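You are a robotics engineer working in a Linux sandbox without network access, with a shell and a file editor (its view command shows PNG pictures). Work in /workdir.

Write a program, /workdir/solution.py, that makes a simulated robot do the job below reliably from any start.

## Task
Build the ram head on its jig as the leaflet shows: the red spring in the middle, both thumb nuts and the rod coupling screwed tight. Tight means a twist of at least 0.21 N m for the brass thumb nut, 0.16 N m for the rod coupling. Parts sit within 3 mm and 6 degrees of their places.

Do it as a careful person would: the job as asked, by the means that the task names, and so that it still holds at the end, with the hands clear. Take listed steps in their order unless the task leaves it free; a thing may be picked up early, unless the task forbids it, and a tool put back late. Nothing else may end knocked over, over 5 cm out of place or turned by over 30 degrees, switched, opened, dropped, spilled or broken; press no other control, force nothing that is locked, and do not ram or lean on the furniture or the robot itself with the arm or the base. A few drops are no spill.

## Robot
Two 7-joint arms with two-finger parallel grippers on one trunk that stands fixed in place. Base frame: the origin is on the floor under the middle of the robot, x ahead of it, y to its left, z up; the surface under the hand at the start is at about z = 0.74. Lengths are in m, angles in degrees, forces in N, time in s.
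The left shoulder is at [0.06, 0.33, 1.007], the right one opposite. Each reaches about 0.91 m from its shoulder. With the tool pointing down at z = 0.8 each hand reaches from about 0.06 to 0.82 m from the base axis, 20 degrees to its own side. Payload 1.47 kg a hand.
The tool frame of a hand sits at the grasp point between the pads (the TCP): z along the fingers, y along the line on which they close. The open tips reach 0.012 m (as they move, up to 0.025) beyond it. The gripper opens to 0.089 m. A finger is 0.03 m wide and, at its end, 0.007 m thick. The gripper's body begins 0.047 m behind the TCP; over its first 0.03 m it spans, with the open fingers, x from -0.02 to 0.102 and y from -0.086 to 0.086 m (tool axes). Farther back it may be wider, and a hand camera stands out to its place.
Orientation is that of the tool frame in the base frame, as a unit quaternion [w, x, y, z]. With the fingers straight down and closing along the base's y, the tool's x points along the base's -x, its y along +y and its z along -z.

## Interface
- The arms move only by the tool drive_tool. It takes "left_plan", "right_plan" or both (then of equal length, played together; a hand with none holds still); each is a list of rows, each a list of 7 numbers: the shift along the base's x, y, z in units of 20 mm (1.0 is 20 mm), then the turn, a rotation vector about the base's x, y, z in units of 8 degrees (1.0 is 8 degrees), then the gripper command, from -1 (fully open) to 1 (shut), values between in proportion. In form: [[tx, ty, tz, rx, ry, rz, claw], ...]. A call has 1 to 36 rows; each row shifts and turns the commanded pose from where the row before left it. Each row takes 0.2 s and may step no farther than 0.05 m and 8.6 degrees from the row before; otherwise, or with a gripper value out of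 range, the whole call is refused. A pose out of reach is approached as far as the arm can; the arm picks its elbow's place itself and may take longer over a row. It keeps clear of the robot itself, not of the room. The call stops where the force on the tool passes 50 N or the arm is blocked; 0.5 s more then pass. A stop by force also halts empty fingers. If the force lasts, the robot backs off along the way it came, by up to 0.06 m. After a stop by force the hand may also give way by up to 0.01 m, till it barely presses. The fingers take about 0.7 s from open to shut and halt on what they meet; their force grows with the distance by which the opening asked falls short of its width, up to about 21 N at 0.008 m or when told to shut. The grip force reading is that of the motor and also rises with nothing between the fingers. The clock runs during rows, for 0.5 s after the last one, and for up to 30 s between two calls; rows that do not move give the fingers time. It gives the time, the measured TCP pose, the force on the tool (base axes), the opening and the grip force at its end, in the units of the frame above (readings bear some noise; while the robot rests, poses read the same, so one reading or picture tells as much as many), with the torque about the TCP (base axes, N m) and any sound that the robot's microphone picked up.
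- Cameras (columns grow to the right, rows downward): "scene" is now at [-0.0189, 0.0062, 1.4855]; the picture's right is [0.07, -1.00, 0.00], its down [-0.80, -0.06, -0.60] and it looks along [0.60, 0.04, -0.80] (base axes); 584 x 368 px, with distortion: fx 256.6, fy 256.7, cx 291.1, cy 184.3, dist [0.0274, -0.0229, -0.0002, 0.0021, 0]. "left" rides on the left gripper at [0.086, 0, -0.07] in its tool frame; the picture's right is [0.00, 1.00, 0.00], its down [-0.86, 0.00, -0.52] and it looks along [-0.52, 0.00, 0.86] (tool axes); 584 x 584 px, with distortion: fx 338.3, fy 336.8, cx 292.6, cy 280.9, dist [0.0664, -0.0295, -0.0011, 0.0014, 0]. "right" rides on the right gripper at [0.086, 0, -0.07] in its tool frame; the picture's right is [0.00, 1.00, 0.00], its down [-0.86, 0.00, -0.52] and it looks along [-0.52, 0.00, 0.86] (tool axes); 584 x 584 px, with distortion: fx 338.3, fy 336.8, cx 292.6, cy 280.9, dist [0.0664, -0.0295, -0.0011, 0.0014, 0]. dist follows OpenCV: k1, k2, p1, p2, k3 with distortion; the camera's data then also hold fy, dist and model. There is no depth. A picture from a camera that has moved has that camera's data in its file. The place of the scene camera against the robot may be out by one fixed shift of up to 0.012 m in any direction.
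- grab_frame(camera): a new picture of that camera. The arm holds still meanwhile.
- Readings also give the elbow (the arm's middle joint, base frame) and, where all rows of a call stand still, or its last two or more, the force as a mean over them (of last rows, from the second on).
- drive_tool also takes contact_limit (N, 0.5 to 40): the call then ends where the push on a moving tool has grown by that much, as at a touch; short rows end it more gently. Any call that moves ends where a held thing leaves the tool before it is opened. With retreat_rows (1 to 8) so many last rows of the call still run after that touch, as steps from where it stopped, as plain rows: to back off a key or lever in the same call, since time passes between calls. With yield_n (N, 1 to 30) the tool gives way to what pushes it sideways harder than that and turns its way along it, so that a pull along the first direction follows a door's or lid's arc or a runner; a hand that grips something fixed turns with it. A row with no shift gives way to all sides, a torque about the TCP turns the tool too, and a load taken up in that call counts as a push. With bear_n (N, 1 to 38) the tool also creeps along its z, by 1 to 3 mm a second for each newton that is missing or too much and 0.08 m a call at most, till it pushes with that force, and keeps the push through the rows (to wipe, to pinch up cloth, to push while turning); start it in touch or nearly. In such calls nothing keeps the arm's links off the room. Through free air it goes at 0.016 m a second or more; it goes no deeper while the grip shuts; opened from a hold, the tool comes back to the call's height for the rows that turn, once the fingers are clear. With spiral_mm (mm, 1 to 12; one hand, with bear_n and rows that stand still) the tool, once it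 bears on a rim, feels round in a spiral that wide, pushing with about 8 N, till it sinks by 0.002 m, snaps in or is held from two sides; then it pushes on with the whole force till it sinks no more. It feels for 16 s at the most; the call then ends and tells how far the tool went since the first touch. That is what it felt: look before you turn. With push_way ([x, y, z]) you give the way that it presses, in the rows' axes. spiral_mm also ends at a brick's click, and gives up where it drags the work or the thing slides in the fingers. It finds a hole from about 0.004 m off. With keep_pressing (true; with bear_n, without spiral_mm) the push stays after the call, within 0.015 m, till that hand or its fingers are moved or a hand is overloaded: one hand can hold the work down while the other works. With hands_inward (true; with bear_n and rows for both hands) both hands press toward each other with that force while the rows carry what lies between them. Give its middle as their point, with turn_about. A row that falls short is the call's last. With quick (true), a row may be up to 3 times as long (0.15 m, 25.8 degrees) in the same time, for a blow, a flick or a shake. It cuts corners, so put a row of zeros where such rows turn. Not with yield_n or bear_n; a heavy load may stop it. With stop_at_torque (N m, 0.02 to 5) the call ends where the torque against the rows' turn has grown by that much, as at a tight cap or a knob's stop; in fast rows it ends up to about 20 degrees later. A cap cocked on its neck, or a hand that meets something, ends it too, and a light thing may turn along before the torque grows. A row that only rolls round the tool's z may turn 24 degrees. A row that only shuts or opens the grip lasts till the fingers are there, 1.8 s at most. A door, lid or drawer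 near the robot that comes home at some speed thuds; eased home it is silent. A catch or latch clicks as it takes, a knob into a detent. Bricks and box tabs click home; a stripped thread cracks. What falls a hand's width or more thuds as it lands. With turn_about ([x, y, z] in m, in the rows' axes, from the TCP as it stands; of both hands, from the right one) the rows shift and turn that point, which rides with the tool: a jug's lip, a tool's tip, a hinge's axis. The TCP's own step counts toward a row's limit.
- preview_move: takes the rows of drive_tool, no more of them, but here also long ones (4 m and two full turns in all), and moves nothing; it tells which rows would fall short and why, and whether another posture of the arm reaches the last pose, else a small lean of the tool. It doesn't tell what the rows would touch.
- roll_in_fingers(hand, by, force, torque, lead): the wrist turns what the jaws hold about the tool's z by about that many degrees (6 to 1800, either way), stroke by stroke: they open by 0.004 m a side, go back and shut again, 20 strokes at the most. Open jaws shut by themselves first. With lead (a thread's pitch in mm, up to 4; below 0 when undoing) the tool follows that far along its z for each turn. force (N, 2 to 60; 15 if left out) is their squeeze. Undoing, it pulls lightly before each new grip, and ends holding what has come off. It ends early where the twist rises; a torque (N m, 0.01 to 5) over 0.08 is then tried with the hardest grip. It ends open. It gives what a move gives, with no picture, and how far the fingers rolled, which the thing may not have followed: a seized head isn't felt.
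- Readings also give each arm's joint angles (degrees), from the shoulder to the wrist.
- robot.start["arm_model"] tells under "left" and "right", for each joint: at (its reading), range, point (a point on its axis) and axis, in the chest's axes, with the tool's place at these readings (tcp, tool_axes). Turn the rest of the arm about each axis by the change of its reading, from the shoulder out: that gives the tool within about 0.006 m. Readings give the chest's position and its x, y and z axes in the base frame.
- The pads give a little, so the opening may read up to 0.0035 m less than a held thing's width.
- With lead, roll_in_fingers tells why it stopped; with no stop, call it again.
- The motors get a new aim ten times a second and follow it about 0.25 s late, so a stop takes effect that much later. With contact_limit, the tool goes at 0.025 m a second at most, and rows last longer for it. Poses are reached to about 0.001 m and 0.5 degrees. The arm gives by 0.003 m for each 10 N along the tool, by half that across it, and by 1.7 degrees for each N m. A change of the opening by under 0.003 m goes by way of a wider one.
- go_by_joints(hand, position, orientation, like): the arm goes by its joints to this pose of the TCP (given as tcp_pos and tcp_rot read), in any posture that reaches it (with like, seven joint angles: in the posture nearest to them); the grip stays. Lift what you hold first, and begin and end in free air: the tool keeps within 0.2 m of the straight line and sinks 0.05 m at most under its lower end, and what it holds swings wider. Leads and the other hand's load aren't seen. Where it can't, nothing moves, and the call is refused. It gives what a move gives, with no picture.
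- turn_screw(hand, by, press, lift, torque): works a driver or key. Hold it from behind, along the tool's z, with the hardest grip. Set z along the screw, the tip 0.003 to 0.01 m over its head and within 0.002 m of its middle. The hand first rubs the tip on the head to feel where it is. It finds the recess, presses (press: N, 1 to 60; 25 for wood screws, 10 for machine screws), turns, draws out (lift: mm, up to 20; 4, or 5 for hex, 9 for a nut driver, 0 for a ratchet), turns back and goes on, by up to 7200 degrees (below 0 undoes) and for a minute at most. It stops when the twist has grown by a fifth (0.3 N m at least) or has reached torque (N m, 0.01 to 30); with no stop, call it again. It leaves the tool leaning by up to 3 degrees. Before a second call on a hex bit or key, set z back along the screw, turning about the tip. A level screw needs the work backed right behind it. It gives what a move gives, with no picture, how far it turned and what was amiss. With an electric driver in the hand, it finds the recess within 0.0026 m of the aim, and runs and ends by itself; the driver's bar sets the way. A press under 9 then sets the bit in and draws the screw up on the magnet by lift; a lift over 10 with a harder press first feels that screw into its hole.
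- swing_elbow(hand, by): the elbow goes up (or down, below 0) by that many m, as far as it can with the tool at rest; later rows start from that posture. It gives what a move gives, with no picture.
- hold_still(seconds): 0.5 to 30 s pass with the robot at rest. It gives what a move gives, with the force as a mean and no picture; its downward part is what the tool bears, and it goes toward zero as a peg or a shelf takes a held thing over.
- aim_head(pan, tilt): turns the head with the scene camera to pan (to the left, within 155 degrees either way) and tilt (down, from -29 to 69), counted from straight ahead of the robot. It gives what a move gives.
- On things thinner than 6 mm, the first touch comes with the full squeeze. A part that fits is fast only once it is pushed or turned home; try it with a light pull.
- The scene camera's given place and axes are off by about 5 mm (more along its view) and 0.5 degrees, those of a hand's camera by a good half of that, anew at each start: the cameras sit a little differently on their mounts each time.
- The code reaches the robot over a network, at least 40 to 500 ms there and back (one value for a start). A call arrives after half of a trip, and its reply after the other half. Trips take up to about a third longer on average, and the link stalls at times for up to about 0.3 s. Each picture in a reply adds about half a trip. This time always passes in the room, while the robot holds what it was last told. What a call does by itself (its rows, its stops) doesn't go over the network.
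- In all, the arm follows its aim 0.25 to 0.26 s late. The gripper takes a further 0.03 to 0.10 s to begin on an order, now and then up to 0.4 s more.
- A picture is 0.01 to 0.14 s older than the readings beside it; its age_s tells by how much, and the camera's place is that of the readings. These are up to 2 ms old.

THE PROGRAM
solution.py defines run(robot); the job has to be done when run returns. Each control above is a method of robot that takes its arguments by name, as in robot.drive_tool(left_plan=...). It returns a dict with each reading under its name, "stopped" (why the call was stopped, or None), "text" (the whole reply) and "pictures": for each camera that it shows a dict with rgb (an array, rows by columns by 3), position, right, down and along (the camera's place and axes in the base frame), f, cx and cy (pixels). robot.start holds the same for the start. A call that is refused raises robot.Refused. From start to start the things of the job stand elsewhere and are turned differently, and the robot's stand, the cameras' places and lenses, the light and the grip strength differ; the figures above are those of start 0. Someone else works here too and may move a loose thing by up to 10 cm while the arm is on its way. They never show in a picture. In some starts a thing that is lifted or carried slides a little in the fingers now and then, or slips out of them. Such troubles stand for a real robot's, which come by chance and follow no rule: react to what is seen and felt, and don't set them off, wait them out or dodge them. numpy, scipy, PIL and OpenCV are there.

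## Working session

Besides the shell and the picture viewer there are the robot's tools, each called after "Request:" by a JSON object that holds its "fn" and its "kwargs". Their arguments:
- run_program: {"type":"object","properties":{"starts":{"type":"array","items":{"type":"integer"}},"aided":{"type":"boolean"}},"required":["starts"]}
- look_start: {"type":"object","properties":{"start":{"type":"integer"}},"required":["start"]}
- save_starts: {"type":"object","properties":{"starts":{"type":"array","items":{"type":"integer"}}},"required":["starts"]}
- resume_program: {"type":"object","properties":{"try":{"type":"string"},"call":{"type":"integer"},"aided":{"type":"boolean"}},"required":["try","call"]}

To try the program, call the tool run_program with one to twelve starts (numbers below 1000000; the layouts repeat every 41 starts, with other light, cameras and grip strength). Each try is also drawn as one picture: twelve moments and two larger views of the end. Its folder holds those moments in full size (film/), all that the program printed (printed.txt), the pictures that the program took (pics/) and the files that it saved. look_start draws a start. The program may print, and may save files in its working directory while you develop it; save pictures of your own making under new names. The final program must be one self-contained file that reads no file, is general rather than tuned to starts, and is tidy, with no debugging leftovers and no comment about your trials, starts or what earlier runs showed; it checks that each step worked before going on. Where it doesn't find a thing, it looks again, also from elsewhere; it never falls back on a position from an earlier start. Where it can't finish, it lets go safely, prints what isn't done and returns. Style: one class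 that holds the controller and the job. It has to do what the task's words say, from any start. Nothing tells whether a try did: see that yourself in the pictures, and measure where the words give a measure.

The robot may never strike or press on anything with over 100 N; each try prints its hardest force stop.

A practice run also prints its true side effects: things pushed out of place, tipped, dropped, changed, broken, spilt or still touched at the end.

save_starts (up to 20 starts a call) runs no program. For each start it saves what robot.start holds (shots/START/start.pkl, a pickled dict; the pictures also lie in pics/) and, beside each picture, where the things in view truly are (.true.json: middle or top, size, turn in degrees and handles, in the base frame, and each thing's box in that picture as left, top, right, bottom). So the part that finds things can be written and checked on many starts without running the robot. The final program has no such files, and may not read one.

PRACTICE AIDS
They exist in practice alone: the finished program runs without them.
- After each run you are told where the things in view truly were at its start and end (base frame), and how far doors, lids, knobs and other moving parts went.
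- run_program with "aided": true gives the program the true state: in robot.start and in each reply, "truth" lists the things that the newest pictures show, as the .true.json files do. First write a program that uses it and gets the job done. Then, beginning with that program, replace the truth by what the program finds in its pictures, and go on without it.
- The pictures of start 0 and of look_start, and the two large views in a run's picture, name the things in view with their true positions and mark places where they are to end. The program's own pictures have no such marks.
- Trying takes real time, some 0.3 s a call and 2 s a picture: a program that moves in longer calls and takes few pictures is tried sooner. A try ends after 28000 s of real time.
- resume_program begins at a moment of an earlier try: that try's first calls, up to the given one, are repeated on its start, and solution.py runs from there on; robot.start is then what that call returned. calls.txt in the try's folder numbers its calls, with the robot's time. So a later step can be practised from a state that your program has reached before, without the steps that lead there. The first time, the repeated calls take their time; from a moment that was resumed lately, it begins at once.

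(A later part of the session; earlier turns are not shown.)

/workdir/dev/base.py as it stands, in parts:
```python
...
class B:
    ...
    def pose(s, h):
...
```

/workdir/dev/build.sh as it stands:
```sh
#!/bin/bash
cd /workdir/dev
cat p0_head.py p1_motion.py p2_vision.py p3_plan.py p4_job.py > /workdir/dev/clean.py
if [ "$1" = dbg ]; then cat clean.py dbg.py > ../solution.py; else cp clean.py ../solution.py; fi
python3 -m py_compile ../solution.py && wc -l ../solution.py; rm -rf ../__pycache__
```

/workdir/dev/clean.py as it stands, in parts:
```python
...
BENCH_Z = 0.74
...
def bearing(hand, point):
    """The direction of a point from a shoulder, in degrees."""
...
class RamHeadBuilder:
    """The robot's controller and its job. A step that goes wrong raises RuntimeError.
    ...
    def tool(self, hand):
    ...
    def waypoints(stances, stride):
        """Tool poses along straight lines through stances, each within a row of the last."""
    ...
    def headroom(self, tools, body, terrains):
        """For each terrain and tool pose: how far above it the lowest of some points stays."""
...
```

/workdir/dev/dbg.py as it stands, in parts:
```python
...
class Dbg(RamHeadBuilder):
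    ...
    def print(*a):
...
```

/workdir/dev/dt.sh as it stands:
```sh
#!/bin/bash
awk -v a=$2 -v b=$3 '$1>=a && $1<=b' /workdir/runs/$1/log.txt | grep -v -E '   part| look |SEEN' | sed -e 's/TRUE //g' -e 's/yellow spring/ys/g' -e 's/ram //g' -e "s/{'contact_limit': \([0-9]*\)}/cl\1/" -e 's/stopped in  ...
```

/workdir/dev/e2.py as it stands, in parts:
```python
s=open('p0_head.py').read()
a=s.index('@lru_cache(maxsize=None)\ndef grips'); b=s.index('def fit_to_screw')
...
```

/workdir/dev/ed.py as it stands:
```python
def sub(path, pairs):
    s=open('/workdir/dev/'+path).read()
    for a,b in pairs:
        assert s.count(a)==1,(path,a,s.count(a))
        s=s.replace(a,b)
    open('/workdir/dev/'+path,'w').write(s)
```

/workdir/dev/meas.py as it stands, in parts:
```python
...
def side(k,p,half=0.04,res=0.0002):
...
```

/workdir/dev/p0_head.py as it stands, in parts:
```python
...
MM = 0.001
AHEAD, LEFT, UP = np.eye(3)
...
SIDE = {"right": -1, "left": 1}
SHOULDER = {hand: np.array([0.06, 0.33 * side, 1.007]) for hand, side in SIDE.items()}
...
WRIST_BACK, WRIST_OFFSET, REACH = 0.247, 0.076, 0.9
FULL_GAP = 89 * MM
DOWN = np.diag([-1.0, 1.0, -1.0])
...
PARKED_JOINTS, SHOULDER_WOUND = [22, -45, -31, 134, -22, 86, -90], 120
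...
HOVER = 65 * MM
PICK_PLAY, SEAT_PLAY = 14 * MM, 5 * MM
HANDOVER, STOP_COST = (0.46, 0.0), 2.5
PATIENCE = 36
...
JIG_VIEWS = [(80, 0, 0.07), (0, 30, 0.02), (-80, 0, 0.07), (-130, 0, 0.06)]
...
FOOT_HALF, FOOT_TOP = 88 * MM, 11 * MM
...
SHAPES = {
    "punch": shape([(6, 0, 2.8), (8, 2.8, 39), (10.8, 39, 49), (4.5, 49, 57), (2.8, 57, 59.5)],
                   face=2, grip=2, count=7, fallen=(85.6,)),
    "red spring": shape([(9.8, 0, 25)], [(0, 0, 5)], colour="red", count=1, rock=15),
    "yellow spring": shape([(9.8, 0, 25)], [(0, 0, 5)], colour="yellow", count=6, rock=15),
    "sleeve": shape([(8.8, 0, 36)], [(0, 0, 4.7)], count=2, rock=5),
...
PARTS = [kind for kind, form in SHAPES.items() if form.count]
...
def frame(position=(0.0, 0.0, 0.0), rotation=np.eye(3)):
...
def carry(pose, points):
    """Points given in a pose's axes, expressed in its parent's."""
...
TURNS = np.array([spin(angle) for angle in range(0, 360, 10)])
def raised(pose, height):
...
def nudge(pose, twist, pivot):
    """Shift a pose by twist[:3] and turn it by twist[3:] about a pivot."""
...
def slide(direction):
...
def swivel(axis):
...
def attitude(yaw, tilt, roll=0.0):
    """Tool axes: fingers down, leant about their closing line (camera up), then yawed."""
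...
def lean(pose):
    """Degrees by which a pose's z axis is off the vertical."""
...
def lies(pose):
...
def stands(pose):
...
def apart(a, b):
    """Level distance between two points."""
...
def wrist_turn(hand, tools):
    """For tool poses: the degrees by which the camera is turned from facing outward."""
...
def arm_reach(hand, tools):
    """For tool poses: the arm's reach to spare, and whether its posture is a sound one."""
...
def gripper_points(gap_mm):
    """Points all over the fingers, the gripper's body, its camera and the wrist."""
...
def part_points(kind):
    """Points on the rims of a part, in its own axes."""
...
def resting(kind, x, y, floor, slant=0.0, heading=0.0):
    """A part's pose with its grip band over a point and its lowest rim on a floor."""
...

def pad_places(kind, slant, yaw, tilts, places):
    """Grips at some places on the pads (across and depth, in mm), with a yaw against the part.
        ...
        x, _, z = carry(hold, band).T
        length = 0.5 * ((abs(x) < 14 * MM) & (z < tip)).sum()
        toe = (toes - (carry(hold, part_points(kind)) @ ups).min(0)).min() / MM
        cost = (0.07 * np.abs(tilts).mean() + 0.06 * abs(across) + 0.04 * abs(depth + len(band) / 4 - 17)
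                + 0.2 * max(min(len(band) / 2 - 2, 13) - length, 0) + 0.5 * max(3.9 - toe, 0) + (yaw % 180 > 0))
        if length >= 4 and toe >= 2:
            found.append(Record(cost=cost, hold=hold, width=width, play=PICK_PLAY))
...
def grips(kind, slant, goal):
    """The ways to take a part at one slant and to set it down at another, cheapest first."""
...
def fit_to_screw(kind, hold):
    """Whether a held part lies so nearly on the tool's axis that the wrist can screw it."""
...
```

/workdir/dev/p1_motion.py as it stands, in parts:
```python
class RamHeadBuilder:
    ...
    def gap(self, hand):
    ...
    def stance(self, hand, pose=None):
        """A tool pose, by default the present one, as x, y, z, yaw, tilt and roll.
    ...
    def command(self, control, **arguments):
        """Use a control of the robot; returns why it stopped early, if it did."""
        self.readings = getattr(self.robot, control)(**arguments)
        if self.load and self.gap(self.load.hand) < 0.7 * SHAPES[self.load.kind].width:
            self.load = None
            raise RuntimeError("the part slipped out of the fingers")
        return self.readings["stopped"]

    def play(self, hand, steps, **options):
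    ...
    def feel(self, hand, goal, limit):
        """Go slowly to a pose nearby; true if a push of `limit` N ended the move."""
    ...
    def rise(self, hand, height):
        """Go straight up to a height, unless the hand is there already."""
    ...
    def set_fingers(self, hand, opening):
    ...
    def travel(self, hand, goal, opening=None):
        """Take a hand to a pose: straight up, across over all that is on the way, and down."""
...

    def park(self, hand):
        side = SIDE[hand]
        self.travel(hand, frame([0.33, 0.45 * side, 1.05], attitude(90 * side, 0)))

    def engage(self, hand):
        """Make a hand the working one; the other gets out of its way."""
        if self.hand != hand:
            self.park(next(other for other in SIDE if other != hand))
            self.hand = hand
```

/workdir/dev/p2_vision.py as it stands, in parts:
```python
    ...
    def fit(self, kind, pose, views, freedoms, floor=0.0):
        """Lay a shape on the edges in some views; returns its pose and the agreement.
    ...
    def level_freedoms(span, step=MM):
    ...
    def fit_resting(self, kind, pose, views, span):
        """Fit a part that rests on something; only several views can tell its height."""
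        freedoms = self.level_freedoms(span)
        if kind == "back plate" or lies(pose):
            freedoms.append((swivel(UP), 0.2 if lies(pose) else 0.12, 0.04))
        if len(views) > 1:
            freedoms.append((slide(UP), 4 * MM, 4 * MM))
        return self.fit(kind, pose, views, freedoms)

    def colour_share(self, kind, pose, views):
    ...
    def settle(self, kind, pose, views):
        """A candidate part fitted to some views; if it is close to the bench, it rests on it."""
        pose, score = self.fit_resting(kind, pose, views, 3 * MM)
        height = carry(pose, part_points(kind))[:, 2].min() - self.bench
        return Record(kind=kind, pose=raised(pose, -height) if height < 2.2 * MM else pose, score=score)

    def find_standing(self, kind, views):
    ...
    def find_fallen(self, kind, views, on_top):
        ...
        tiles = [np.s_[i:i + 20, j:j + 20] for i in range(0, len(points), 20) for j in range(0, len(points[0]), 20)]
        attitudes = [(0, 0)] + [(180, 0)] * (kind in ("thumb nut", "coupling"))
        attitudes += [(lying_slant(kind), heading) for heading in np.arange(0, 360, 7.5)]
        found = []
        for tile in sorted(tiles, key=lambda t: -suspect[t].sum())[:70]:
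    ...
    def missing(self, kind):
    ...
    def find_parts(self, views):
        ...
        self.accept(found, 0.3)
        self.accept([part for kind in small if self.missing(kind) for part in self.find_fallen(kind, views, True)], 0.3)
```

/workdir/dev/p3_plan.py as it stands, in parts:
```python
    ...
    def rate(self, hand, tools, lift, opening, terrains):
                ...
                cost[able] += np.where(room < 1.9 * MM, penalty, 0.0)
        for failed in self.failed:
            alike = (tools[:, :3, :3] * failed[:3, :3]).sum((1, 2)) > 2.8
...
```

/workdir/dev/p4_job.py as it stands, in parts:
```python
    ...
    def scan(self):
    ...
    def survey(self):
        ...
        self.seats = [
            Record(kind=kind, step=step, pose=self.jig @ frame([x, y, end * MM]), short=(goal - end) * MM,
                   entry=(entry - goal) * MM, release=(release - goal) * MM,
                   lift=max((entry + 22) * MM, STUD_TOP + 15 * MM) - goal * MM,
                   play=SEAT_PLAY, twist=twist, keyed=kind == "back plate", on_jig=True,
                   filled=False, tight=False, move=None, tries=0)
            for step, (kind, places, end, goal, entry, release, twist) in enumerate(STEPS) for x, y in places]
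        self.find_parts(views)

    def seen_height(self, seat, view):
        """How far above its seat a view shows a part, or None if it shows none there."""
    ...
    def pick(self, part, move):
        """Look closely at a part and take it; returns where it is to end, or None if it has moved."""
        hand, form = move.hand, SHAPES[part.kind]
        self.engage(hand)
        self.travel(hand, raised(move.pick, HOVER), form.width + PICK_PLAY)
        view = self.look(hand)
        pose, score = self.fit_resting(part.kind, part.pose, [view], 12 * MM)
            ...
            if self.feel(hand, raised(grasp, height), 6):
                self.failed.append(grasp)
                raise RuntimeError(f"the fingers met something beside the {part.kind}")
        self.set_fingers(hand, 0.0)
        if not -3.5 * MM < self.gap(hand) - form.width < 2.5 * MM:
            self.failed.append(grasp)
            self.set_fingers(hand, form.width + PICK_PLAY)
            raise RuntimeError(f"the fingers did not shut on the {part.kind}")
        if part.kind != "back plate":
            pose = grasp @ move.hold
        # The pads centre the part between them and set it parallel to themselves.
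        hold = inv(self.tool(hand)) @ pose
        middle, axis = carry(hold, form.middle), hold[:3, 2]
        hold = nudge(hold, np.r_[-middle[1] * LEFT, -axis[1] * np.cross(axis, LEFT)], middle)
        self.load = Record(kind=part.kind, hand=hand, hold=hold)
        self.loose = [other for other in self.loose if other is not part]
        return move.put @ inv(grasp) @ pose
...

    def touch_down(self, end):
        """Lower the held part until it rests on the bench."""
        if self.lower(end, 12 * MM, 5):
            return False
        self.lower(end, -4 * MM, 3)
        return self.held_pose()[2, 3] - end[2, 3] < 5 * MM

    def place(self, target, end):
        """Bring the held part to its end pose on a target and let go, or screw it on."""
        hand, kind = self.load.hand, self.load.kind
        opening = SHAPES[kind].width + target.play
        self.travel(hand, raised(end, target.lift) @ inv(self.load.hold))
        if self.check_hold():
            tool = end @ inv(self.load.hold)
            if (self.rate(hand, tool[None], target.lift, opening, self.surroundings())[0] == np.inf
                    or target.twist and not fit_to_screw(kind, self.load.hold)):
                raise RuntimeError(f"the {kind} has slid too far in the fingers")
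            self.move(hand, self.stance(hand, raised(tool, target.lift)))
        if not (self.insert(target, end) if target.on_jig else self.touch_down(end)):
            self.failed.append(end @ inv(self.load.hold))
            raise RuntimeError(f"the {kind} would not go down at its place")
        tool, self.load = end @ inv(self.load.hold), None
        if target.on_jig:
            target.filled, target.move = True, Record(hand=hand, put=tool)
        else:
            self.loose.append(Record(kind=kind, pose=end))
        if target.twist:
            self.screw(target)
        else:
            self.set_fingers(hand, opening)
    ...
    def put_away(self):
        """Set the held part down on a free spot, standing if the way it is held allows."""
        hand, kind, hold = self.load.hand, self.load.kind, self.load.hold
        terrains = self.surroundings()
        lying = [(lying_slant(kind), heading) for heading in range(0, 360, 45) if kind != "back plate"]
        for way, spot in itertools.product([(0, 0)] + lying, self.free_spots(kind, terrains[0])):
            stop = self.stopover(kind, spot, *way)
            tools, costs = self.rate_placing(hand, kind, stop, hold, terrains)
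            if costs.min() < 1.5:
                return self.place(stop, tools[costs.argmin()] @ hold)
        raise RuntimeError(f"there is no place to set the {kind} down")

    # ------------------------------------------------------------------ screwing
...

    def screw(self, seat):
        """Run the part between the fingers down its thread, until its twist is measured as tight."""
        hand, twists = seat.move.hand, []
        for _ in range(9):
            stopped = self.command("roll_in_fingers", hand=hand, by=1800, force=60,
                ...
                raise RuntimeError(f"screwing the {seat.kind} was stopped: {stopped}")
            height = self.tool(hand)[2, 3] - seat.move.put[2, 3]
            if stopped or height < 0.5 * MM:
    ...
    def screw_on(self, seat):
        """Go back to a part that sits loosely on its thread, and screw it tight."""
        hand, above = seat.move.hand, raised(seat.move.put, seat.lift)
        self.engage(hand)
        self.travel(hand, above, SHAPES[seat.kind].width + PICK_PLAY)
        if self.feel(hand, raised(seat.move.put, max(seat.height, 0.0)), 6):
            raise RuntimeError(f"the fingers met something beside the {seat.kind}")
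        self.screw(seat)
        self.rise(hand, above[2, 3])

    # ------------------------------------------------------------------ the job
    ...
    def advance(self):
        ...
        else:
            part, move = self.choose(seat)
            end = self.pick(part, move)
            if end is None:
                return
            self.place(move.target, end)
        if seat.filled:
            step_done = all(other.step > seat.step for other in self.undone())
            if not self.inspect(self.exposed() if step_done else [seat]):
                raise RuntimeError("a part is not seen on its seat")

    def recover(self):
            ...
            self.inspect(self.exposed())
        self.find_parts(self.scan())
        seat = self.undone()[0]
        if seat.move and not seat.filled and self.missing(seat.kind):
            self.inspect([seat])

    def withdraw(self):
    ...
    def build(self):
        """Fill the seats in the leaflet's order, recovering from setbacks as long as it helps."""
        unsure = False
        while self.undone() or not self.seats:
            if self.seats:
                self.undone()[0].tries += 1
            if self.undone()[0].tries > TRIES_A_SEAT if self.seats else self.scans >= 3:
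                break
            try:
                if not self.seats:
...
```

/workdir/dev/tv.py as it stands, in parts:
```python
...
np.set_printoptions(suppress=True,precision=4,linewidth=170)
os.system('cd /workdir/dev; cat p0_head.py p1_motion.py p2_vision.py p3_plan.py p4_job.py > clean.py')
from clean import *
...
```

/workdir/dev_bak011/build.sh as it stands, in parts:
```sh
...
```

```bash
cd /workdir/dev; cat > e3.py <<'E'
from ed import sub
sub('p0_head.py',[
("(z < tip)).sum()","(z < tip - MM)).sum()"),
("0.2 * max(min(len(band) / 2 - 2, 13) - length, 0)","0.2 * max(min(len(band) / 2 - 3, 12) - length, 0)"),
("if length >= 4 and toe >= 2:","if length >= 3 and toe >= 2:"),
])
s=open('p3_plan.py').read()
a=s.index("        for failed in self.failed:")
s=s[:a]+'''        failures = sum(((tools[:, :3, :3] * failed[:3, :3]).sum((1, 2)) > 2.8)
                       & (norm(tools[:, :3, 3] - failed[:3, 3], axis=1) < 20 * MM) for failed in self.failed)
        return cost + 3.0 * (1 - 0.5 ** failures)

    def rate_placing(self, hand, target, grip, terrains):
        """Tool poses that put a held part on a target, turned any way, and their costs."""
        tools = target.ends @ inv(grip.hold)
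        cost = self.rate(hand, tools, target.lift, grip.width + target.play, terrains)
        if target.twist:
            cost += 0.01 * abs(wrist_turn(hand, tools)) if fit_to_screw(target.kind, grip.hold) else np.inf
        return tools, cost

    def plan(self, pose, target, terrains, bound=WORST_COST):
        """The cheapest way to take a part from a pose to a target, if it costs under a bound."""
        best = None
        hands = [hand for hand in SIDE
                 if max(apart(p[:3, 3], SHOULDER[hand]) for p in (pose, target.ends[0])) < REACH]
        poses = pose[None] if lies(pose) else pose @ TURNS
        for grip, hand in itertools.product(grips(target.kind, round(lean(pose)), round(lean(target.ends[0]))), hands):
            if grip.cost >= bound:
                break
            picks = poses @ inv(grip.hold)
            costs = grip.cost + self.rate(hand, picks, HOVER, grip.width + grip.play, terrains)
            if costs.min() >= bound:
                continue
            puts, put_costs = self.rate_placing(hand, target, grip, terrains)
            here, there = (wrist_turn(hand, tools) for tools in (picks, puts))
            now = wrist_turn(hand, self.tool(hand)[None]) if hand == self.hand else 0.0
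            costs += 0.5 * (hand != self.hand) + 0.003 * abs(here - now)
            costs = costs[:, None] + put_costs + 0.002 * abs(here[:, None] - there)
            if target.keyed:
                costs[np.subtract.outer(*map(np.arange, costs.shape)) % (len(puts) // 2) > 0] = np.inf
            if costs.min() < bound:
                i, j = np.unravel_index(costs.argmin(), costs.shape)
                bound = costs.min()
                best = Record(hand=hand, pick=picks[i], put=puts[j], grip=grip, target=target, cost=bound)
        return best

    def stopover(self, kind, spot, slant=0.0):
        """A target on the bench, where a part is let go at a slant."""
        ends = frame([*spot, self.bench]) @ TURNS @ resting(kind, 0.0, 0.0, 0.0, slant)
        return Record(kind=kind, ends=ends, lift=HOVER, play=PICK_PLAY, twist=None, keyed=False, on_jig=False)

    def detour(self, part, seat, terrains, bound):
        """The first move of a way by a stop on the bench, where another hand or grip takes over."""
        best = None
        for spot in self.free_spots(part.kind, terrains[0]):
            stop = self.stopover(part.kind, spot)
            onward = self.plan(stop.ends[0], seat, terrains, bound - STOP_COST)
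            first = onward and self.plan(part.pose, stop, terrains, bound - STOP_COST - onward.cost)
            if first:
                best, bound = first, first.cost + onward.cost + STOP_COST - 0.3
            elif onward and not best:
                break
        return best

    def tip_up(self, kind, pose, spots, terrains):
        """A move that stands a lying part on its foot, or lays one that is upside down on its side."""
        for spot in spots:
            move = self.plan(pose, self.stopover(kind, spot, SHAPES[kind].rock if lies(pose) else 105), terrains)
            if move:
                return move
        return None

    def set_right(self, part, terrains):
        """The next move for a part that has fallen over: tip it up, or first take it into the open."""
        form, spots = SHAPES[part.kind], self.free_spots(part.kind, terrains[0])
        poses = [part.pose]
        if len(form.body) == 1:
            poses.append(part.pose @ frame(form.height * UP, DOWN))
        moves = [(self.tip_up(part.kind, pose, spots, terrains), pose) for pose in poses]
        move, part.pose = min(moves, key=lambda option: option[0].cost if option[0] else np.inf)
        if move or not spots:
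            return move
        stop = self.stopover(part.kind, spots[0], form.fallen[0] if lies(part.pose) else 180)
        stop.ends = np.array([end for end in stop.ends if self.tip_up(part.kind, end, spots[:1], terrains)])
        return self.plan(part.pose, stop, terrains) if len(stop.ends) else None

    def make_room(self, parts):
        """A standing neighbour of some parts that can't be taken, and a move that takes it away."""
        def nearness(other):
            return min(apart(other.pose[:3, 3], part.pose[:3, 3]) for part in parts if part is not other)

        others = [other for other in self.loose if stands(other.pose) and all(other is not part for part in parts)]
        for other in sorted(others, key=nearness):
            if nearness(other) < SHAPES[other.kind].radius + 0.08:
                terrains = self.surroundings(other)
                for spot in self.free_spots(other.kind, self.terrain())[:2]:
                    move = self.plan(other.pose, self.stopover(other.kind, spot), terrains)
                    if move:
                        return other, move
        raise RuntimeError(f"no way was found to bring a {parts[0].kind} to its seat")

    def choose(self, seat):
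        """The loose part to take next for a seat, and the move to make with it."""
        parts = sorted((part for part in self.loose if part.kind == seat.kind),
                       key=lambda part: apart(part.pose[:3, 3], seat.pose[:3, 3]))
        if not parts:
            raise RuntimeError(f"no loose {seat.kind} was found")
        standing = [part for part in parts if stands(part.pose)]
        best, bound = None, WORST_COST
        for part in standing:
            move = self.plan(part.pose, seat, self.surroundings(part), bound)
            if move:
                best, bound = (part, move), move.cost
        for part in standing if bound > STOP_COST + 1.5 else ():
            move = self.detour(part, seat, self.surroundings(part), bound)
            if move:
                return part, move
        for part in parts:
            move = not best and not stands(part.pose) and self.set_right(part, self.surroundings(part))
            if move:
                return part, move
        return best or self.make_room(parts)
'''
open('p3_plan.py','w').write(s)
sub('p0_head.py',[("HANDOVER, STOP_COST = (0.46, 0.0), 2.5","HANDOVER, STOP_COST, WORST_COST = (0.46, 0.0), 2.5, 14.0")])
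E
python3 e3.py
```

```text
(no output)
```

```bash
cd /workdir/dev; cat > e4.py <<'E'
from ed import sub
sub('p3_plan.py',[
('''            elif onward and not best:
                break
''',''),
('''        parts = sorted((part for part in self.loose if part.kind == seat.kind),
                       key=lambda part: apart(part.pose[:3, 3], seat.pose[:3, 3]))
        if not parts:
            raise RuntimeError(f"no loose {seat.kind} was found")
        standing = [part for part in parts if stands(part.pose)]
''','''        astray = [part for part in self.loose if apart(part.pose[:3, 3], self.jig[:3, 3]) < FOOT_HALF]
        parts = astray or sorted((part for part in self.loose if part.kind == seat.kind),
                                 key=lambda part: apart(part.pose[:3, 3], seat.pose[:3, 3]))
        if not parts:
            raise RuntimeError(f"no loose {seat.kind} was found")
        standing = [part for part in parts if stands(part.pose) and not astray]
'''),
('''            move = not best and not stands(part.pose) and self.set_right(part, self.surroundings(part))
''','''            move = not best and (astray or not stands(part.pose)) and self.set_right(part, self.surroundings(part))
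'''),
('''        """A move that stands a lying part on its foot, or lays one that is upside down on its side."""
        for spot in spots:
            move = self.plan(pose, self.stopover(kind, spot, SHAPES[kind].rock if lies(pose) else 105), terrains)
''','''        """A move that stands a part on its foot, or lays one that is upside down on its side."""
        slant = SHAPES[kind].rock if lies(pose) else 0 if stands(pose) else 105
        for spot in spots:
            move = self.plan(pose, self.stopover(kind, spot, slant), terrains)
'''),
("        if len(form.body) == 1:\n","        if len(form.body) == 1 and lies(part.pose):\n"),
("        if move or not spots:\n","        if move or not spots or stands(part.pose):\n"),
])
sub('p1_motion.py',[
('''        if self.load and self.gap(self.load.hand) < 0.7 * SHAPES[self.load.kind].width:
            self.load = None
            raise RuntimeError("the part slipped out of the fingers")
        return self.readings["stopped"]
''','''        gap = self.gap(self.load.hand) if self.load else FULL_GAP
        if gap < 4 * MM and self.load:
            self.load = None
            raise RuntimeError("the part slipped out of the fingers")
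        if self.load and gap < 0.8 * self.load.gap:
            self.load.gap, self.load.hold = gap, inv(self.tool(self.load.hand)) @ raised(self.held_pose(), -12 * MM)
            raise RuntimeError("the part slid down to a thinner section")
        return self.readings["stopped"]
'''),
('''    def park(self, hand):
        side = SIDE[hand]
        self.travel(hand, frame([0.33, 0.45 * side, 1.05], attitude(90 * side, 0)))

    def engage(self, hand):
        """Make a hand the working one; the other gets out of its way."""
        if self.hand != hand:
            self.park(next(other for other in SIDE if other != hand))
            self.hand = hand
''','''    def wound(self, hand):
        """Whether an arm has turned its shoulder over, so that its first joint nears a limit."""
        return abs(self.readings[f"{hand}_joint angles"][0]) > SHOULDER_WOUND

    def park(self, hand):
        """Take a hand out of the way, and there unwind its arm if need be."""
        side = SIDE[hand]
        self.travel(hand, frame([0.33, 0.45 * side, 1.05], attitude(90 * side, 0)))
        if self.wound(hand):
            self.command("go_by_joints", hand=hand, position=self.readings[f"{hand}_tcp_pos"],
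                         orientation=self.readings[f"{hand}_tcp_rot"], like=PARKED_JOINTS)

    def engage(self, hand):
        """Make a hand the working one; the other gets out of its way."""
        if self.hand != hand:
            self.park(next(other for other in SIDE if other != hand))
            self.hand = hand
        if self.wound(hand):
            self.park(hand)
'''),
])
sub('p2_vision.py',[
('''        """Fit a part that rests on something; only several views can tell its height."""
        freedoms = self.level_freedoms(span)
        if kind == "back plate" or lies(pose):
            freedoms.append((swivel(UP), 0.2 if lies(pose) else 0.12, 0.04))
        if len(views) > 1:
            freedoms.append((slide(UP), 4 * MM, 4 * MM))
        return self.fit(kind, pose, views, freedoms)
''','''        """Fit a part that rests on something, at the height that it has."""
        freedoms = self.level_freedoms(span)
        if kind == "back plate" or lies(pose):
            freedoms.append((swivel(UP), 0.2 if lies(pose) else 0.12, 0.04))
        return self.fit(kind, pose, views, freedoms)
'''),
('''        """A candidate part fitted to some views; if it is close to the bench, it rests on it."""
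        pose, score = self.fit_resting(kind, pose, views, 3 * MM)
        height = carry(pose, part_points(kind))[:, 2].min() - self.bench
        return Record(kind=kind, pose=raised(pose, -height) if height < 2.2 * MM else pose, score=score)
''','''        """A candidate part fitted to some views; it may prove to be propped up on something."""
        pose, score = self.fit_resting(kind, pose, views, 3 * MM)
        freedoms = self.level_freedoms(3 * MM, 1.5 * MM) + [(slide(UP), 6 * MM, 2 * MM)]
        freedoms += [(swivel(pose[:3, 1]), 0.32, 0.08)] * int(lies(pose))
        propped, better = self.fit(kind, pose, views, freedoms)
        if len(views) > 1 and better > score + 0.1 and carry(propped, part_points(kind))[:, 2].min() > self.bench - 2 * MM:
            pose, score = propped, better
        return Record(kind=kind, pose=pose, score=score)
'''),
('''        attitudes = [(0, 0)] + [(180, 0)] * (kind in ("thumb nut", "coupling"))
        attitudes += [(lying_slant(kind), heading) for heading in np.arange(0, 360, 7.5)]
''','''        attitudes = [(slant, heading) for slant in (0, *SHAPES[kind].fallen)
                     for heading in (np.arange(0, 360, 7.5) if slant % 180 else [0])]
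'''),
('''        self.accept([part for kind in small if self.missing(kind) for part in self.find_fallen(kind, views, True)], 0.3)''',
''),
])
s=open('p2_vision.py').read().rstrip('\n')+'\n'; open('p2_vision.py','w').write(s)
sub('p0_head.py',[
('''def pad_places(''','''def settled(kind, pose, floor):
    """The pose in which a part comes to rest when it is let go just over a floor."""
    slant = min((0, *SHAPES[kind].fallen), key=lambda option: abs(option - lean(pose)))
    heading = np.degrees(np.arctan2(-pose[0, 1], pose[1, 1]))
    return resting(kind, *carry(pose, SHAPES[kind].middle)[:2], floor, slant, heading)


def pad_places('''),
])
sub('p4_job.py',[
('''            Record(kind=kind, step=step, pose=self.jig @ frame([x, y, end * MM]), short=(goal - end) * MM,
''','''            Record(kind=kind, step=step, pose=self.jig @ frame([x, y, end * MM]),
                   ends=self.jig @ frame([x, y, goal * MM]) @ TURNS,
'''),
("filled=False, tight=False, move=None, tries=0)","filled=False, tight=False, patience=PATIENCE)"),
('''        hand, form = move.hand, SHAPES[part.kind]
        self.engage(hand)
        self.travel(hand, raised(move.pick, HOVER), form.width + PICK_PLAY)
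''','''        hand, grip = move.hand, move.grip
        self.engage(hand)
        self.travel(hand, raised(move.pick, HOVER), grip.width + grip.play)
'''),
('''                self.failed.append(grasp)
                raise RuntimeError(f"the fingers met''','''                raise RuntimeError(f"the fingers met'''),
('''        if not -3.5 * MM < self.gap(hand) - form.width < 2.5 * MM:
            self.failed.append(grasp)
            self.set_fingers(hand, form.width + PICK_PLAY)
''','''        if not -3.5 * MM < self.gap(hand) - grip.width < 2.5 * MM:
            self.set_fingers(hand, grip.width + grip.play)
'''),
('''            pose = grasp @ move.hold
        # The pads centre the part between them and set it parallel to themselves.
        hold = inv(self.tool(hand)) @ pose
        middle, axis = carry(hold, form.middle), hold[:3, 2]
        hold = nudge(hold, np.r_[-middle[1] * LEFT, -axis[1] * np.cross(axis, LEFT)], middle)
        self.load = Record(kind=part.kind, hand=hand, hold=hold)
''','''            pose = grasp @ grip.hold
        # The pads centre the part between them and set it parallel to themselves.
        hold = inv(self.tool(hand)) @ pose
        middle, axis = carry(hold - grip.hold, SHAPES[part.kind].middle), hold[:3, 2]
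        hold = nudge(hold, np.r_[-middle[1] * LEFT, (grip.hold[1, 2] - axis[1]) * np.cross(axis, LEFT)],
                     carry(hold, SHAPES[part.kind].middle))
        self.load = Record(kind=part.kind, hand=hand, hold=hold, width=grip.width, gap=self.gap(hand))
'''),
('''    def touch_down(self, end):
        """Lower the held part until it rests on the bench."""
        if self.lower(end, 12 * MM, 5):
            return False
        self.lower(end, -4 * MM, 3)
        return self.held_pose()[2, 3] - end[2, 3] < 5 * MM

''',''),
('''        opening = SHAPES[kind].width + target.play
        self.travel(hand, raised(end, target.lift) @ inv(self.load.hold))
        if self.check_hold():
            tool = end @ inv(self.load.hold)
            if (self.rate(hand, tool[None], target.lift, opening, self.surroundings())[0] == np.inf
                    or target.twist and not fit_to_screw(kind, self.load.hold)):
                raise RuntimeError(f"the {kind} has slid too far in the fingers")
            self.move(hand, self.stance(hand, raised(tool, target.lift)))
        if not (self.insert(target, end) if target.on_jig else self.touch_down(end)):
            self.failed.append(end @ inv(self.load.hold))
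            raise RuntimeError(f"the {kind} would not go down at its place")
        tool, self.load = end @ inv(self.load.hold), None
        if target.on_jig:
            target.filled, target.move = True, Record(hand=hand, put=tool)
        else:
            self.loose.append(Record(kind=kind, pose=end))
        if target.twist:
            self.screw(target)
''','''        opening = self.load.width + target.play
        self.travel(hand, raised(end, target.lift) @ inv(self.load.hold))
        if self.check_hold():
            tool = end @ inv(self.load.hold)
            if (self.rate(hand, tool[None], target.lift, opening, self.surroundings())[0] == np.inf
                    or target.twist and not fit_to_screw(kind, self.load.hold)):
                raise RuntimeError(f"the {kind} has slid too far in the fingers")
            self.move(hand, self.stance(hand, raised(tool, target.lift)))
        if not target.on_jig:
            if not self.lower(end, 12 * MM, 4):
                self.lower(end, -3 * MM, 3)
            self.loose.append(Record(kind=kind, pose=settled(kind, end, self.bench)))
        elif self.insert(target, end):
            target.filled = True
        else:
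            raise RuntimeError(f"the {kind} would not go down at its place")
        tool, self.load = end @ inv(self.load.hold), None
        if target.twist:
            self.screw(target, hand, tool[2, 3])
'''),
('''        hand, kind, hold = self.load.hand, self.load.kind, self.load.hold
        terrains = self.surroundings()
        lying = [(lying_slant(kind), heading) for heading in range(0, 360, 45) if kind != "back plate"]
        for way, spot in itertools.product([(0, 0)] + lying, self.free_spots(kind, terrains[0])):
            stop = self.stopover(kind, spot, *way)
            tools, costs = self.rate_placing(hand, kind, stop, hold, terrains)
            if costs.min() < 1.5:
                return self.place(stop, tools[costs.argmin()] @ hold)
        raise RuntimeError(f"there is no place to set the {kind} down")
''','''        kind, terrains = self.load.kind, self.surroundings()
        slants = (0, SHAPES[kind].rock, *SHAPES[kind].fallen, 105)
        for slant, spot in itertools.product(slants, self.free_spots(kind, terrains[0])):
            stop = self.stopover(kind, spot, slant)
            costs = self.rate_placing(self.load.hand, stop, self.load, terrains)[1]
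            if costs.min() < 3.0:
                return self.place(stop, stop.ends[costs.argmin()])
        raise RuntimeError(f"there is no place to set the {kind} down")
'''),
('''    def screw(self, seat):
        """Run the part between the fingers down its thread, until its twist is measured as tight."""
        hand, twists = seat.move.hand, []
''','''    def screw(self, seat, hand, bottom):
        """Run the part between the fingers down its thread, until its twist is measured as tight.

        `bottom` is the height of the TCP when the part is on its seat.
        """
        twists = []
'''),
("self.tool(hand)[2, 3] - seat.move.put[2, 3]","self.tool(hand)[2, 3] - bottom"),
('''        hand, above = seat.move.hand, raised(seat.move.put, seat.lift)
        self.engage(hand)
        self.travel(hand, above, SHAPES[seat.kind].width + PICK_PLAY)
        if self.feel(hand, raised(seat.move.put, max(seat.height, 0.0)), 6):
            raise RuntimeError(f"the fingers met something beside the {seat.kind}")
        self.screw(seat)
        self.rise(hand, above[2, 3])
''','''        move = self.plan(seat.pose, seat, self.surroundings(seat))
        if not move:
            raise RuntimeError(f"no grip was found on the loose {seat.kind}")
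        hand, above = move.hand, raised(move.put, seat.lift)
        self.engage(hand)
        self.travel(hand, above, move.grip.width + move.grip.play)
        if self.feel(hand, raised(move.put, max(seat.height, 0.0)), 6):
            raise RuntimeError(f"the fingers met something beside the {seat.kind}")
        self.screw(seat, hand, move.put[2, 3])
        self.rise(hand, above[2, 3])
'''),
('''            part, move = self.choose(seat)
            end = self.pick(part, move)
            if end is None:
                return
            self.place(move.target, end)
''','''            part, move = self.choose(seat)
            try:
                end = self.pick(part, move)
                if end is not None:
                    self.place(move.target, end)
            except RuntimeError:
                self.failed += [move.pick, move.put]
                raise
'''),
('''        self.find_parts(self.scan())
        seat = self.undone()[0]
        if seat.move and not seat.filled and self.missing(seat.kind):
            self.inspect([seat])
''','''        self.search(self.scan())
'''),
('''        self.find_parts(views)

    def seen_height''','''        self.search(views)

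    def search(self, views):
        """Find the loose parts. What the mat doesn't show may be on a seat, or on top of things."""
        self.find_parts(views)
        due = [seat for seat in self.undone() if seat.step == self.undone()[0].step and not seat.filled]
        if due and self.missing(due[0].kind):
            self.inspect(due)
        if any(self.missing(kind) for kind in PARTS):
            views = views + [self.view_jig(self.hand, *place) for place in JIG_VIEWS]
            self.accept([part for kind in PARTS if self.missing(kind) for part in self.find_fallen(kind, views, True)], 0.3)

    def seen_height'''),
('''        unsure = False
        while self.undone() or not self.seats:
            if self.seats:
                self.undone()[0].tries += 1
            if self.undone()[0].tries > TRIES_A_SEAT if self.seats else self.scans >= 3:
                break
''','''        unsure = False
        while self.undone() or not self.seats:
            if self.seats:
                self.undone()[0].patience -= 3 if unsure else 1
            if self.undone()[0].patience < 0 if self.seats else self.scans >= 3:
                break
'''),
])
E
python3 e4.py; cat a5.py; cat > b1.py <<'E'
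from rl import *
r=Run('011_start0'); b=r.builder(618)
for s in b.seats: s.ends=raised(s.pose,s.short)@TURNS
seat=b.undone()[0]
T=time.time(); part,m=b.choose(seat); print(time.time()-T, m.hand, m.cost, b.stance(m.hand,m.pick), b.stance(m.hand,m.put))
import collections
rng=np.random.default_rng(0)
lost=[p for p in b.loose if p.kind=='yellow spring'][0]
for kind,slant in (('yellow spring',90),('sleeve',90),('thumb nut',90),('thumb nut',180),('coupling',90),('punch',85.6)):
  for i in range(6):
    x,y=b.jig[:2,3]+[rng.uniform(-.08,.08),-.088-SHAPES[kind].radius-0.001]
    lost.kind=kind; lost.pose=resting(kind,x,y,b.bench,slant,0 if i%2 else 180)
    if i>3: lost.pose=resting(kind,rng.uniform(.35,.75),rng.uniform(.3,.5),b.bench,slant,rng.uniform(0,360))
    T=time.time(); m=b.set_right(lost,b.surroundings(lost))
    print(kind,slant,lost.pose[:2,3],'%.1fs'%(time.time()-T), m and (m.hand,round(m.cost,1),'w',m.grip.width,m.grip.play,b.stance(m.hand,m.pick)[3:].round(), b.stance(m.hand,m.put)[3:].round(),round(lean(m.target.ends[0])),len(m.target.ends)))
E
python3 b1.py
```

```text
from rl import *
# redo find_parts on logged scans
for spec in sys.argv[1:]:
    name,*ns=spec.split(':')
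    r=Run(name)
    for l in r.log:
        if ' PARTS ' in l and (not ns or l.split()[0] in ns):
            n=int(l.split()[0]); b=r.builder(n); old=b.loose
            V=[r.view(b,k) for k in eval(l.split('views')[1])]
            T=time.time(); b.find_parts(V)
            print(name,n,'%.0fs'%(time.time()-T),'missing',{k:b.missing(k) for k in PARTS if b.missing(k)},{k:[round(p.score,2) for p in b.loose if p.kind==k and lean(p.pose)<1] for k in ('punch','coupling','thumb nut')})
            for p in b.loose:
                if lean(p.pose)>1 or p.score<0.4: print('    ',p.kind,p.pose[:3,3],'lean %.0f score %.2f'%(lean(p.pose),p.score))Traceback (most recent call last):
  File "/workdir/dev/b1.py", line 5, in <module>
    T=time.time(); part,m=b.choose(seat); print(time.time()-T, m.hand, m.cost, b.stance(m.hand,m.pick), b.stance(m.hand,m.put))
                          ~~~~~~~~^^^^^^
  File "/workdir/dev/clean.py", line 1160, in choose
    view = self.view_jig(self.hand, *place, level) if place else self.look(self.hand)
               ^^^^^^^^^^^^^^^^^^^^^
  File "/workdir/dev/clean.py", line 1137, in make_room
    entry=(entry - goal) * MM, release=(release - goal) * MM,
RuntimeError: no way was found to bring a yellow spring to its seat
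```

```bash
cd /workdir/dev; cat > b2.py <<'E'
from rl import *
r=Run('011_start0'); b=r.builder(618)
lost=[p for p in b.loose if p.kind=='yellow spring'][0]
T=b.surroundings(lost); spots=b.free_spots(lost.kind,T[0]); print(spots, lost.pose)
for kind,slant,goal in (('yellow spring',90,15),('punch',85.6,0)):
  stop=b.stopover(kind,spots[0],goal); lay=b.stopover(kind,spots[0],slant)
  for g in grips(kind,round(slant),goal):
    for hand in SIDE:
        tools,c=b.rate_placing(hand,stop,g,T)
        able=arm_reach(hand,tools)[1]
        picks=lay.ends@inv(g.hold)
        print(kind,hand,round(g.cost,1),'put',b.stance(hand,tools[0])[4].round(),np.isfinite(c).sum(),able.sum(),b.headroom(tools[:1],gripper_points(34),T[:1])[0],'pick',b.stance(hand,picks[0])[4].round(),np.isfinite(b.rate(hand,picks,HOVER,g.width+g.play,T)).sum(),arm_reach(hand,picks)[1].sum(),b.headroom(picks[:1],gripper_points(34),[T[0]*0+b.bench])[0])
E
python3 b2.py
```

```text
[array([0.42, 0.  ], dtype=float32), array([ 0.42, -0.08], dtype=float32), array([0.4 , 0.08], dtype=float32), array([ 0.35, -0.04], dtype=float32), array([0.33, 0.04], dtype=float32)] [[ 0.      0.2795  0.9601  0.6072]
 [-0.      0.9601 -0.2795 -0.1407]
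 [-1.      0.      0.      0.7506]
 [ 0.      0.      0.      1.    ]]
yellow spring right 3.3 put 55.0 0 0 [0.0037] pick -20.0 22 27 [0.0036]
yellow spring left 3.3 put 55.0 0 0 [0.0037] pick -20.0 22 27 [0.0036]
yellow spring right 3.4 put 55.0 0 0 [0.0043] pick -20.0 22 27 [0.0045]
yellow spring left 3.4 put 55.0 0 0 [0.0043] pick -20.0 22 27 [0.0045]
yellow spring right 3.5 put 50.0 0 0 [0.0028] pick -25.0 22 27 [0.0031]
yellow spring left 3.5 put 50.0 0 0 [0.0028] pick -25.0 22 27 [0.0031]
yellow spring right 3.6 put 50.0 0 0 [0.0035] pick -25.0 22 27 [0.004]
yellow spring left 3.6 put 50.0 0 0 [0.0035] pick -25.0 22 27 [0.004]
yellow spring right 3.7 put -20.0 23 27 [0.0086] pick 55.0 0 0 [0.0042]
yellow spring left 3.7 put -20.0 23 27 [0.0086] pick 55.0 0 0 [0.0042]
yellow spring right 3.7 put 40.0 0 0 [0.0042] pick -35.0 18 27 [0.0042]
yellow spring left 3.7 put 40.0 0 0 [0.0042] pick -35.0 18 27 [0.0042]
yellow spring right 3.7 put -20.0 22 27 [0.0051] pick 55.0 0 0 [0.0041]
yellow spring left 3.7 put -20.0 22 27 [0.0051] pick 55.0 0 0 [0.0041]
yellow spring right 3.8 put 40.0 0 0 [0.0035] pick -35.0 18 27 [0.0034]
yellow spring left 3.8 put 40.0 0 0 [0.0035] pick -35.0 18 27 [0.0034]
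yellow spring right 3.8 put -30.0 21 27 [0.0046] pick 45.0 0 0 [0.0038]
yellow spring left 3.8 put -30.0 21 27 [0.0046] pick 45.0 0 0 [0.0038]
yellow spring right 3.8 put 45.0 0 0 [0.0037] pick -30.0 21 27 [0.0033]
yellow spring left 3.8 put 45.0 0 0 [0.0037] pick -30.0 21 27 [0.0033]
yellow spring right 3.8 put 45.0 0 0 [0.0044] pick -30.0 21 27 [0.0042]
yellow spring left 3.8 put 45.0 0 0 [0.0044] pick -30.0 21 27 [0.0042]
yellow spring right 3.8 put -25.0 21 27 [0.0058] pick 50.0 0 0 [0.004]
yellow spring left 3.8 put -25.0 21 27 [0.0058] pick 50.0 0 0 [0.004]
yellow spring right 3.9 put -25.0 21 27 [0.0063] pick 50.0 0 0 [0.0033]
yellow spring left 3.9 put -25.0 21 27 [0.0063] pick 50.0 0 0 [0.0033]
yellow spring right 3.9 put -30.0 21 27 [0.006] pick 45.0 0 0 [0.0038]
yellow spring left 3.9 put -30.0 21 27 [0.006] pick 45.0 0 0 [0.0038]
punch right 3.7 put 56.0 0 0 [0.0252] pick -30.0 21 27 [0.0046]
punch left 3.7 put 56.0 0 0 [0.0252] pick -30.0 21 27 [0.0046]
punch right 3.7 put 56.0 0 0 [0.0274] pick -30.0 21 27 [0.0045]
punch left 3.7 put 56.0 0 0 [0.0274] pick -30.0 21 27 [0.0045]
punch right 3.8 put 51.0 0 0 [0.0254] pick -35.0 19 27 [0.0046]
punch left 3.8 put 51.0 0 0 [0.0254] pick -35.0 19 27 [0.0046]
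punch right 3.8 put 51.0 0 0 [0.024] pick -35.0 19 27 [0.0043]
punch left 3.8 put 51.0 0 0 [0.024] pick -35.0 19 27 [0.0043]
punch right 3.9 put -36.0 21 27 [0.0271] pick 50.0 0 0 [0.0044]
punch left 3.9 put -36.0 21 27 [0.0271] pick 50.0 0 0 [0.0044]
punch right 3.9 put -31.0 22 27 [0.0287] pick 55.0 0 0 [0.0043]
punch left 3.9 put -31.0 22 27 [0.0287] pick 55.0 0 0 [0.0043]
punch right 3.9 put -36.0 21 27 [0.0285] pick 50.0 0 0 [0.0042]
punch left 3.9 put -36.0 21 27 [0.0285] pick 50.0 0 0 [0.0042]
punch right 3.9 put -31.0 22 27 [0.0237] pick 55.0 0 0 [0.0044]
punch left 3.9 put -31.0 22 27 [0.0237] pick 55.0 0 0 [0.0044]
```

```bash
cd /workdir/dev; ./build.sh; cat > ex7.py <<'E'


import pickle
def run(robot):
    b = RamHeadBuilder(robot)
    b.relief[:] = BENCH_Z + 0.13
    for hand in SIDE:
        print(hand, b.readings[f"{hand}_joint angles"], b.gap(hand), b.stance(hand))
    b.opening["right"] = b.gap("right")
    t = b.readings["t"]
    b.park("right"); print(b.readings["text"], b.readings["t"] - t)
    global SHOULDER_WOUND
    SHOULDER_WOUND = 0
    b.park("left"); print(b.readings["text"])
    SHOULDER_WOUND = 120
    rng = np.random.default_rng(1); out = []
    for hand in SIDE:
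        b.engage(hand)
        b.travel(hand, frame([0.55, 0.2 * SIDE[hand], 0.95], attitude(180 * SIDE[hand], 0)))
        print(b.readings[f"{hand}_joint angles"])
        for i in range(260):
            p = np.array([rng.uniform(0.3, 0.85), SIDE[hand] * rng.uniform(-0.2, 0.5), 0.775])
            tilt = rng.choice([-35, -25, 40, 45, 50, 56, 56, 62])
            goal = frame(p, attitude(bearing(hand, p) + 180 + rng.uniform(-150, 150), tilt))
            if arm_reach(hand, goal[None])[0][0] < 0.005: continue
            g = b.stance(hand, goal); up = g.copy(); up[2] = 0.88
            poses = b.waypoints([b.stance(hand), up, g], 0.045)
            turns = Rotation.from_matrix(poses[1:, :3, :3] @ np.swapaxes(poses[:-1, :3, :3], 1, 2))
            steps = np.c_[np.diff(poses[:, :3, 3], axis=0) / 0.02, turns.as_rotvec(degrees=True) / 8, -np.ones(len(poses) - 1)]
            r = robot.preview_move(**{f"{hand}_plan": steps.round(4).tolist()})
            out.append((hand, goal, g, r["text"]))
    pickle.dump(out, open("prev.pkl", "wb"))
    print(out[0][3])
E
cat clean.py ex7.py > ../solution.py; sed -n 465,472p ../runs/011_start2/calls.txt; sh dt.sh 011_start2 464 476
```

```text
1503 ../solution.py
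465 1003.0 s drive_tool
466 1004.0 s drive_tool
467 1005.2 s hold_still
468 1005.4 s grab_frame
469 1008.5 s drive_tool
470 1010.0 s drive_tool
471 1011.1 s drive_tool
472 1012.6 s drive_tool
 464 998.8 . drive right 1 [0.661 0.0376 0.886 ] [-142.3 9.1 0.2] foot [-46.9 -31.1 114.3] gap 0.0198 F [-0.1 -0.3 -0.6] J [176 -76 -92 63 -80 86 21] E [ 0.35 -0.3 1.07] 
 464 998.8 PRINT Setback: the right arm fell short of its goal
 465 1003.0 . drive right 16 [0.4598 0.0015 0.8448] [-260.1 8.9 0.1] foot [-249.9 -71.3 73.1] gap 0.0198 F [0.8 0.2 0.4] J [161 -64 -94 104 -69 88 163] E [ 0.33 -0.37 1.13] 
 466 1004.0 . drive right 1 cl8 [0.4591 0.0031 0.836 ] [-260.1 9. -0.4] foot [-250.4 -69.7 64.3] gap 0.0198 F [-0.6 -0.2 -1.1] J [162 -65 -96 105 -70 87 164] E [ 0.33 -0.36 1.13] 
 468 1005.2 HOLD ys score 0.71/0.72 d [0.5 0. 0.5] a -1.8 prior ys err [0.3 0.1 0.4] tilt 1
 469 1008.5 . drive right 3 cl5 [0.4597 0.0027 0.7841] [-259.6 9. -0.2] foot [-249.8 -70.1 12.4] gap 0.0198 F [-0.2 -0.2 0.5] J [163 -69 -100 106 -74 84 165] E [ 0.34 -0.36 1.1 ] 
 470 1010.0 . drive right 1 cl3 [0.4597 0.0029 0.7719] [-260.1 9. -0.2] foot [-249.8 -69.9 0.2] gap 0.0198 F [0.0 -0.4 1.4] J [163 -69 -102 106 -75 82 165] E [ 0.34 -0.36 1.1 ] STOP 1 (right hand): touch
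 471 1011.1 . drive right 1 [0.4598 0.0028 0.7718] [-260.1 9. -0.2] gap 0.0339 F [0.6 0.6 0.2] J [163 -69 -102 106 -75 82 165] E [ 0.34 -0.36 1.1 ] 
 472 1012.6 . drive right 4 [0.4591 0.0026 0.8364] [-260.2 9.1 -0.3] gap 0.0339 F [-0.3 -0.4 -0.4] J [162 -64 -96 105 -69 87 163] E [ 0.33 -0.36 1.13] 
 475 1016.3 . drive right 6 [0.6041 0.0205 0.9375] [-233.6 1.2 -0.2] gap 0.0883 F [-0.1 0.0 0.5] J [175 -68 -93 65 -70 97 114] E [ 0.33 -0.3 1.12] 
 476 1017.1 . drive right 1 [0.605 0.0202 0.9387] [-233.7 1.3 -0.3] gap 0.0883 F [-0.6 -0.3 -0.7] J [175 -67 -93 64 -70 97 114] E [ 0.34 -0.3 1.12] 
 476 1017.1 PRINT Setback: the right arm fell short of its goal
```

Request:
{"fn": "resume_program", "kwargs": {"try": "011_start2", "call": 472}}

```text
start 2: the program crashed; ended at 1009 s after 0 calls; force stops 0; side effects: none; picture: runs/012_start2/film.png
truly, at the start (base frame, m): ram punch middle [0.494, 0.237, 0.77], turned 85.0 degrees; red spring middle [0.538, -0.118, 0.752], turned -113.0 degrees; ram punch middle [0.653, 0.191, 0.75], turned 29.0 degrees; yellow spring middle [0.633, -0.275, 0.752], turned -128.0 degrees; ram punch middle [0.579, 0.164, 0.77], turned 73.0 degrees; yellow spring middle [0.698, -0.072, 0.752], turned -103.0 degrees; ram punch middle [0.653, 0.424, 0.774], turned 24.0 degrees; yellow spring middle [0.795, -0.065, 0.752], turned -61.0 degrees; ram punch middle [0.575, 0.031, 0.77], turned -38.0 degrees; yellow spring middle [0.713, -0.128, 0.752], turned -75.0 degrees; ram punch middle [0.561, 0.105, 0.77], turned 62.0 degrees; yellow spring middle [0.646, -0.082, 0.752], turned -103.0 degrees; ram punch middle [0.71, 0.451, 0.77], turned -47.0 degrees; yellow spring middle [0.622, -0.146, 0.752], turned -106.0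 degrees; ram back plate middle [0.818, 0.275, 0.76], turned -79.0 degrees; spacer sleeve middle [0.515, 0.173, 0.758], turned 64.0 degrees
truly, at the end (base frame, m): ram punch middle [0.689, 0.106, 0.783], turned 155.0 degrees; red spring middle [0.71, 0.069, 0.814], turned -93.0 degrees; ram punch middle [0.536, 0.105, 0.75], turned -31.0 degrees; yellow spring middle [0.633, -0.275, 0.752], turned -128.0 degrees; ram punch middle [0.731, 0.106, 0.783], turned 55.0 degrees; yellow spring middle [0.689, 0.106, 0.814], turned -33.0 degrees; ram punch middle [0.751, 0.07, 0.783], turned -9.0 degrees; ram punch middle [0.515, 0.06, 0.75], turned -96.0 degrees; yellow spring middle [0.46, 0.002, 0.752], turned -175.0 degrees; ram punch middle [0.583, 0.077, 0.75], turned 31.0 degrees; yellow spring middle [0.731, 0.106, 0.814], turned -103.0 degrees; ram punch middle [0.71, 0.07, 0.783], turned -86.0 degrees; yellow spring middle [0.751, 0.069, 0.814], turned -91.0 degrees; ram back plate middle [0.818, 0.275, 0.76], turned -79.0 degrees; spacer sleeve middle [0.515, 0.173, 0.758], turned 64.0 degrees; spacer sleeve middle [0.581, -0.34, 0.758], turned 121.0 degrees
Traceback (most recent call last):
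  File "solution.py", line 1508, in run
    b = RamHeadBuilder(robot)
  File "solution.py", line 331, in __init__
    hand: inv(self.tool(hand)) @ self.camera_pose(robot.start["pictures"][hand]) for hand in SIDE}
                                                  ~~~~~~~~~~~~~~~~~~~~~~~^^^^^^
KeyError: 'right'
```

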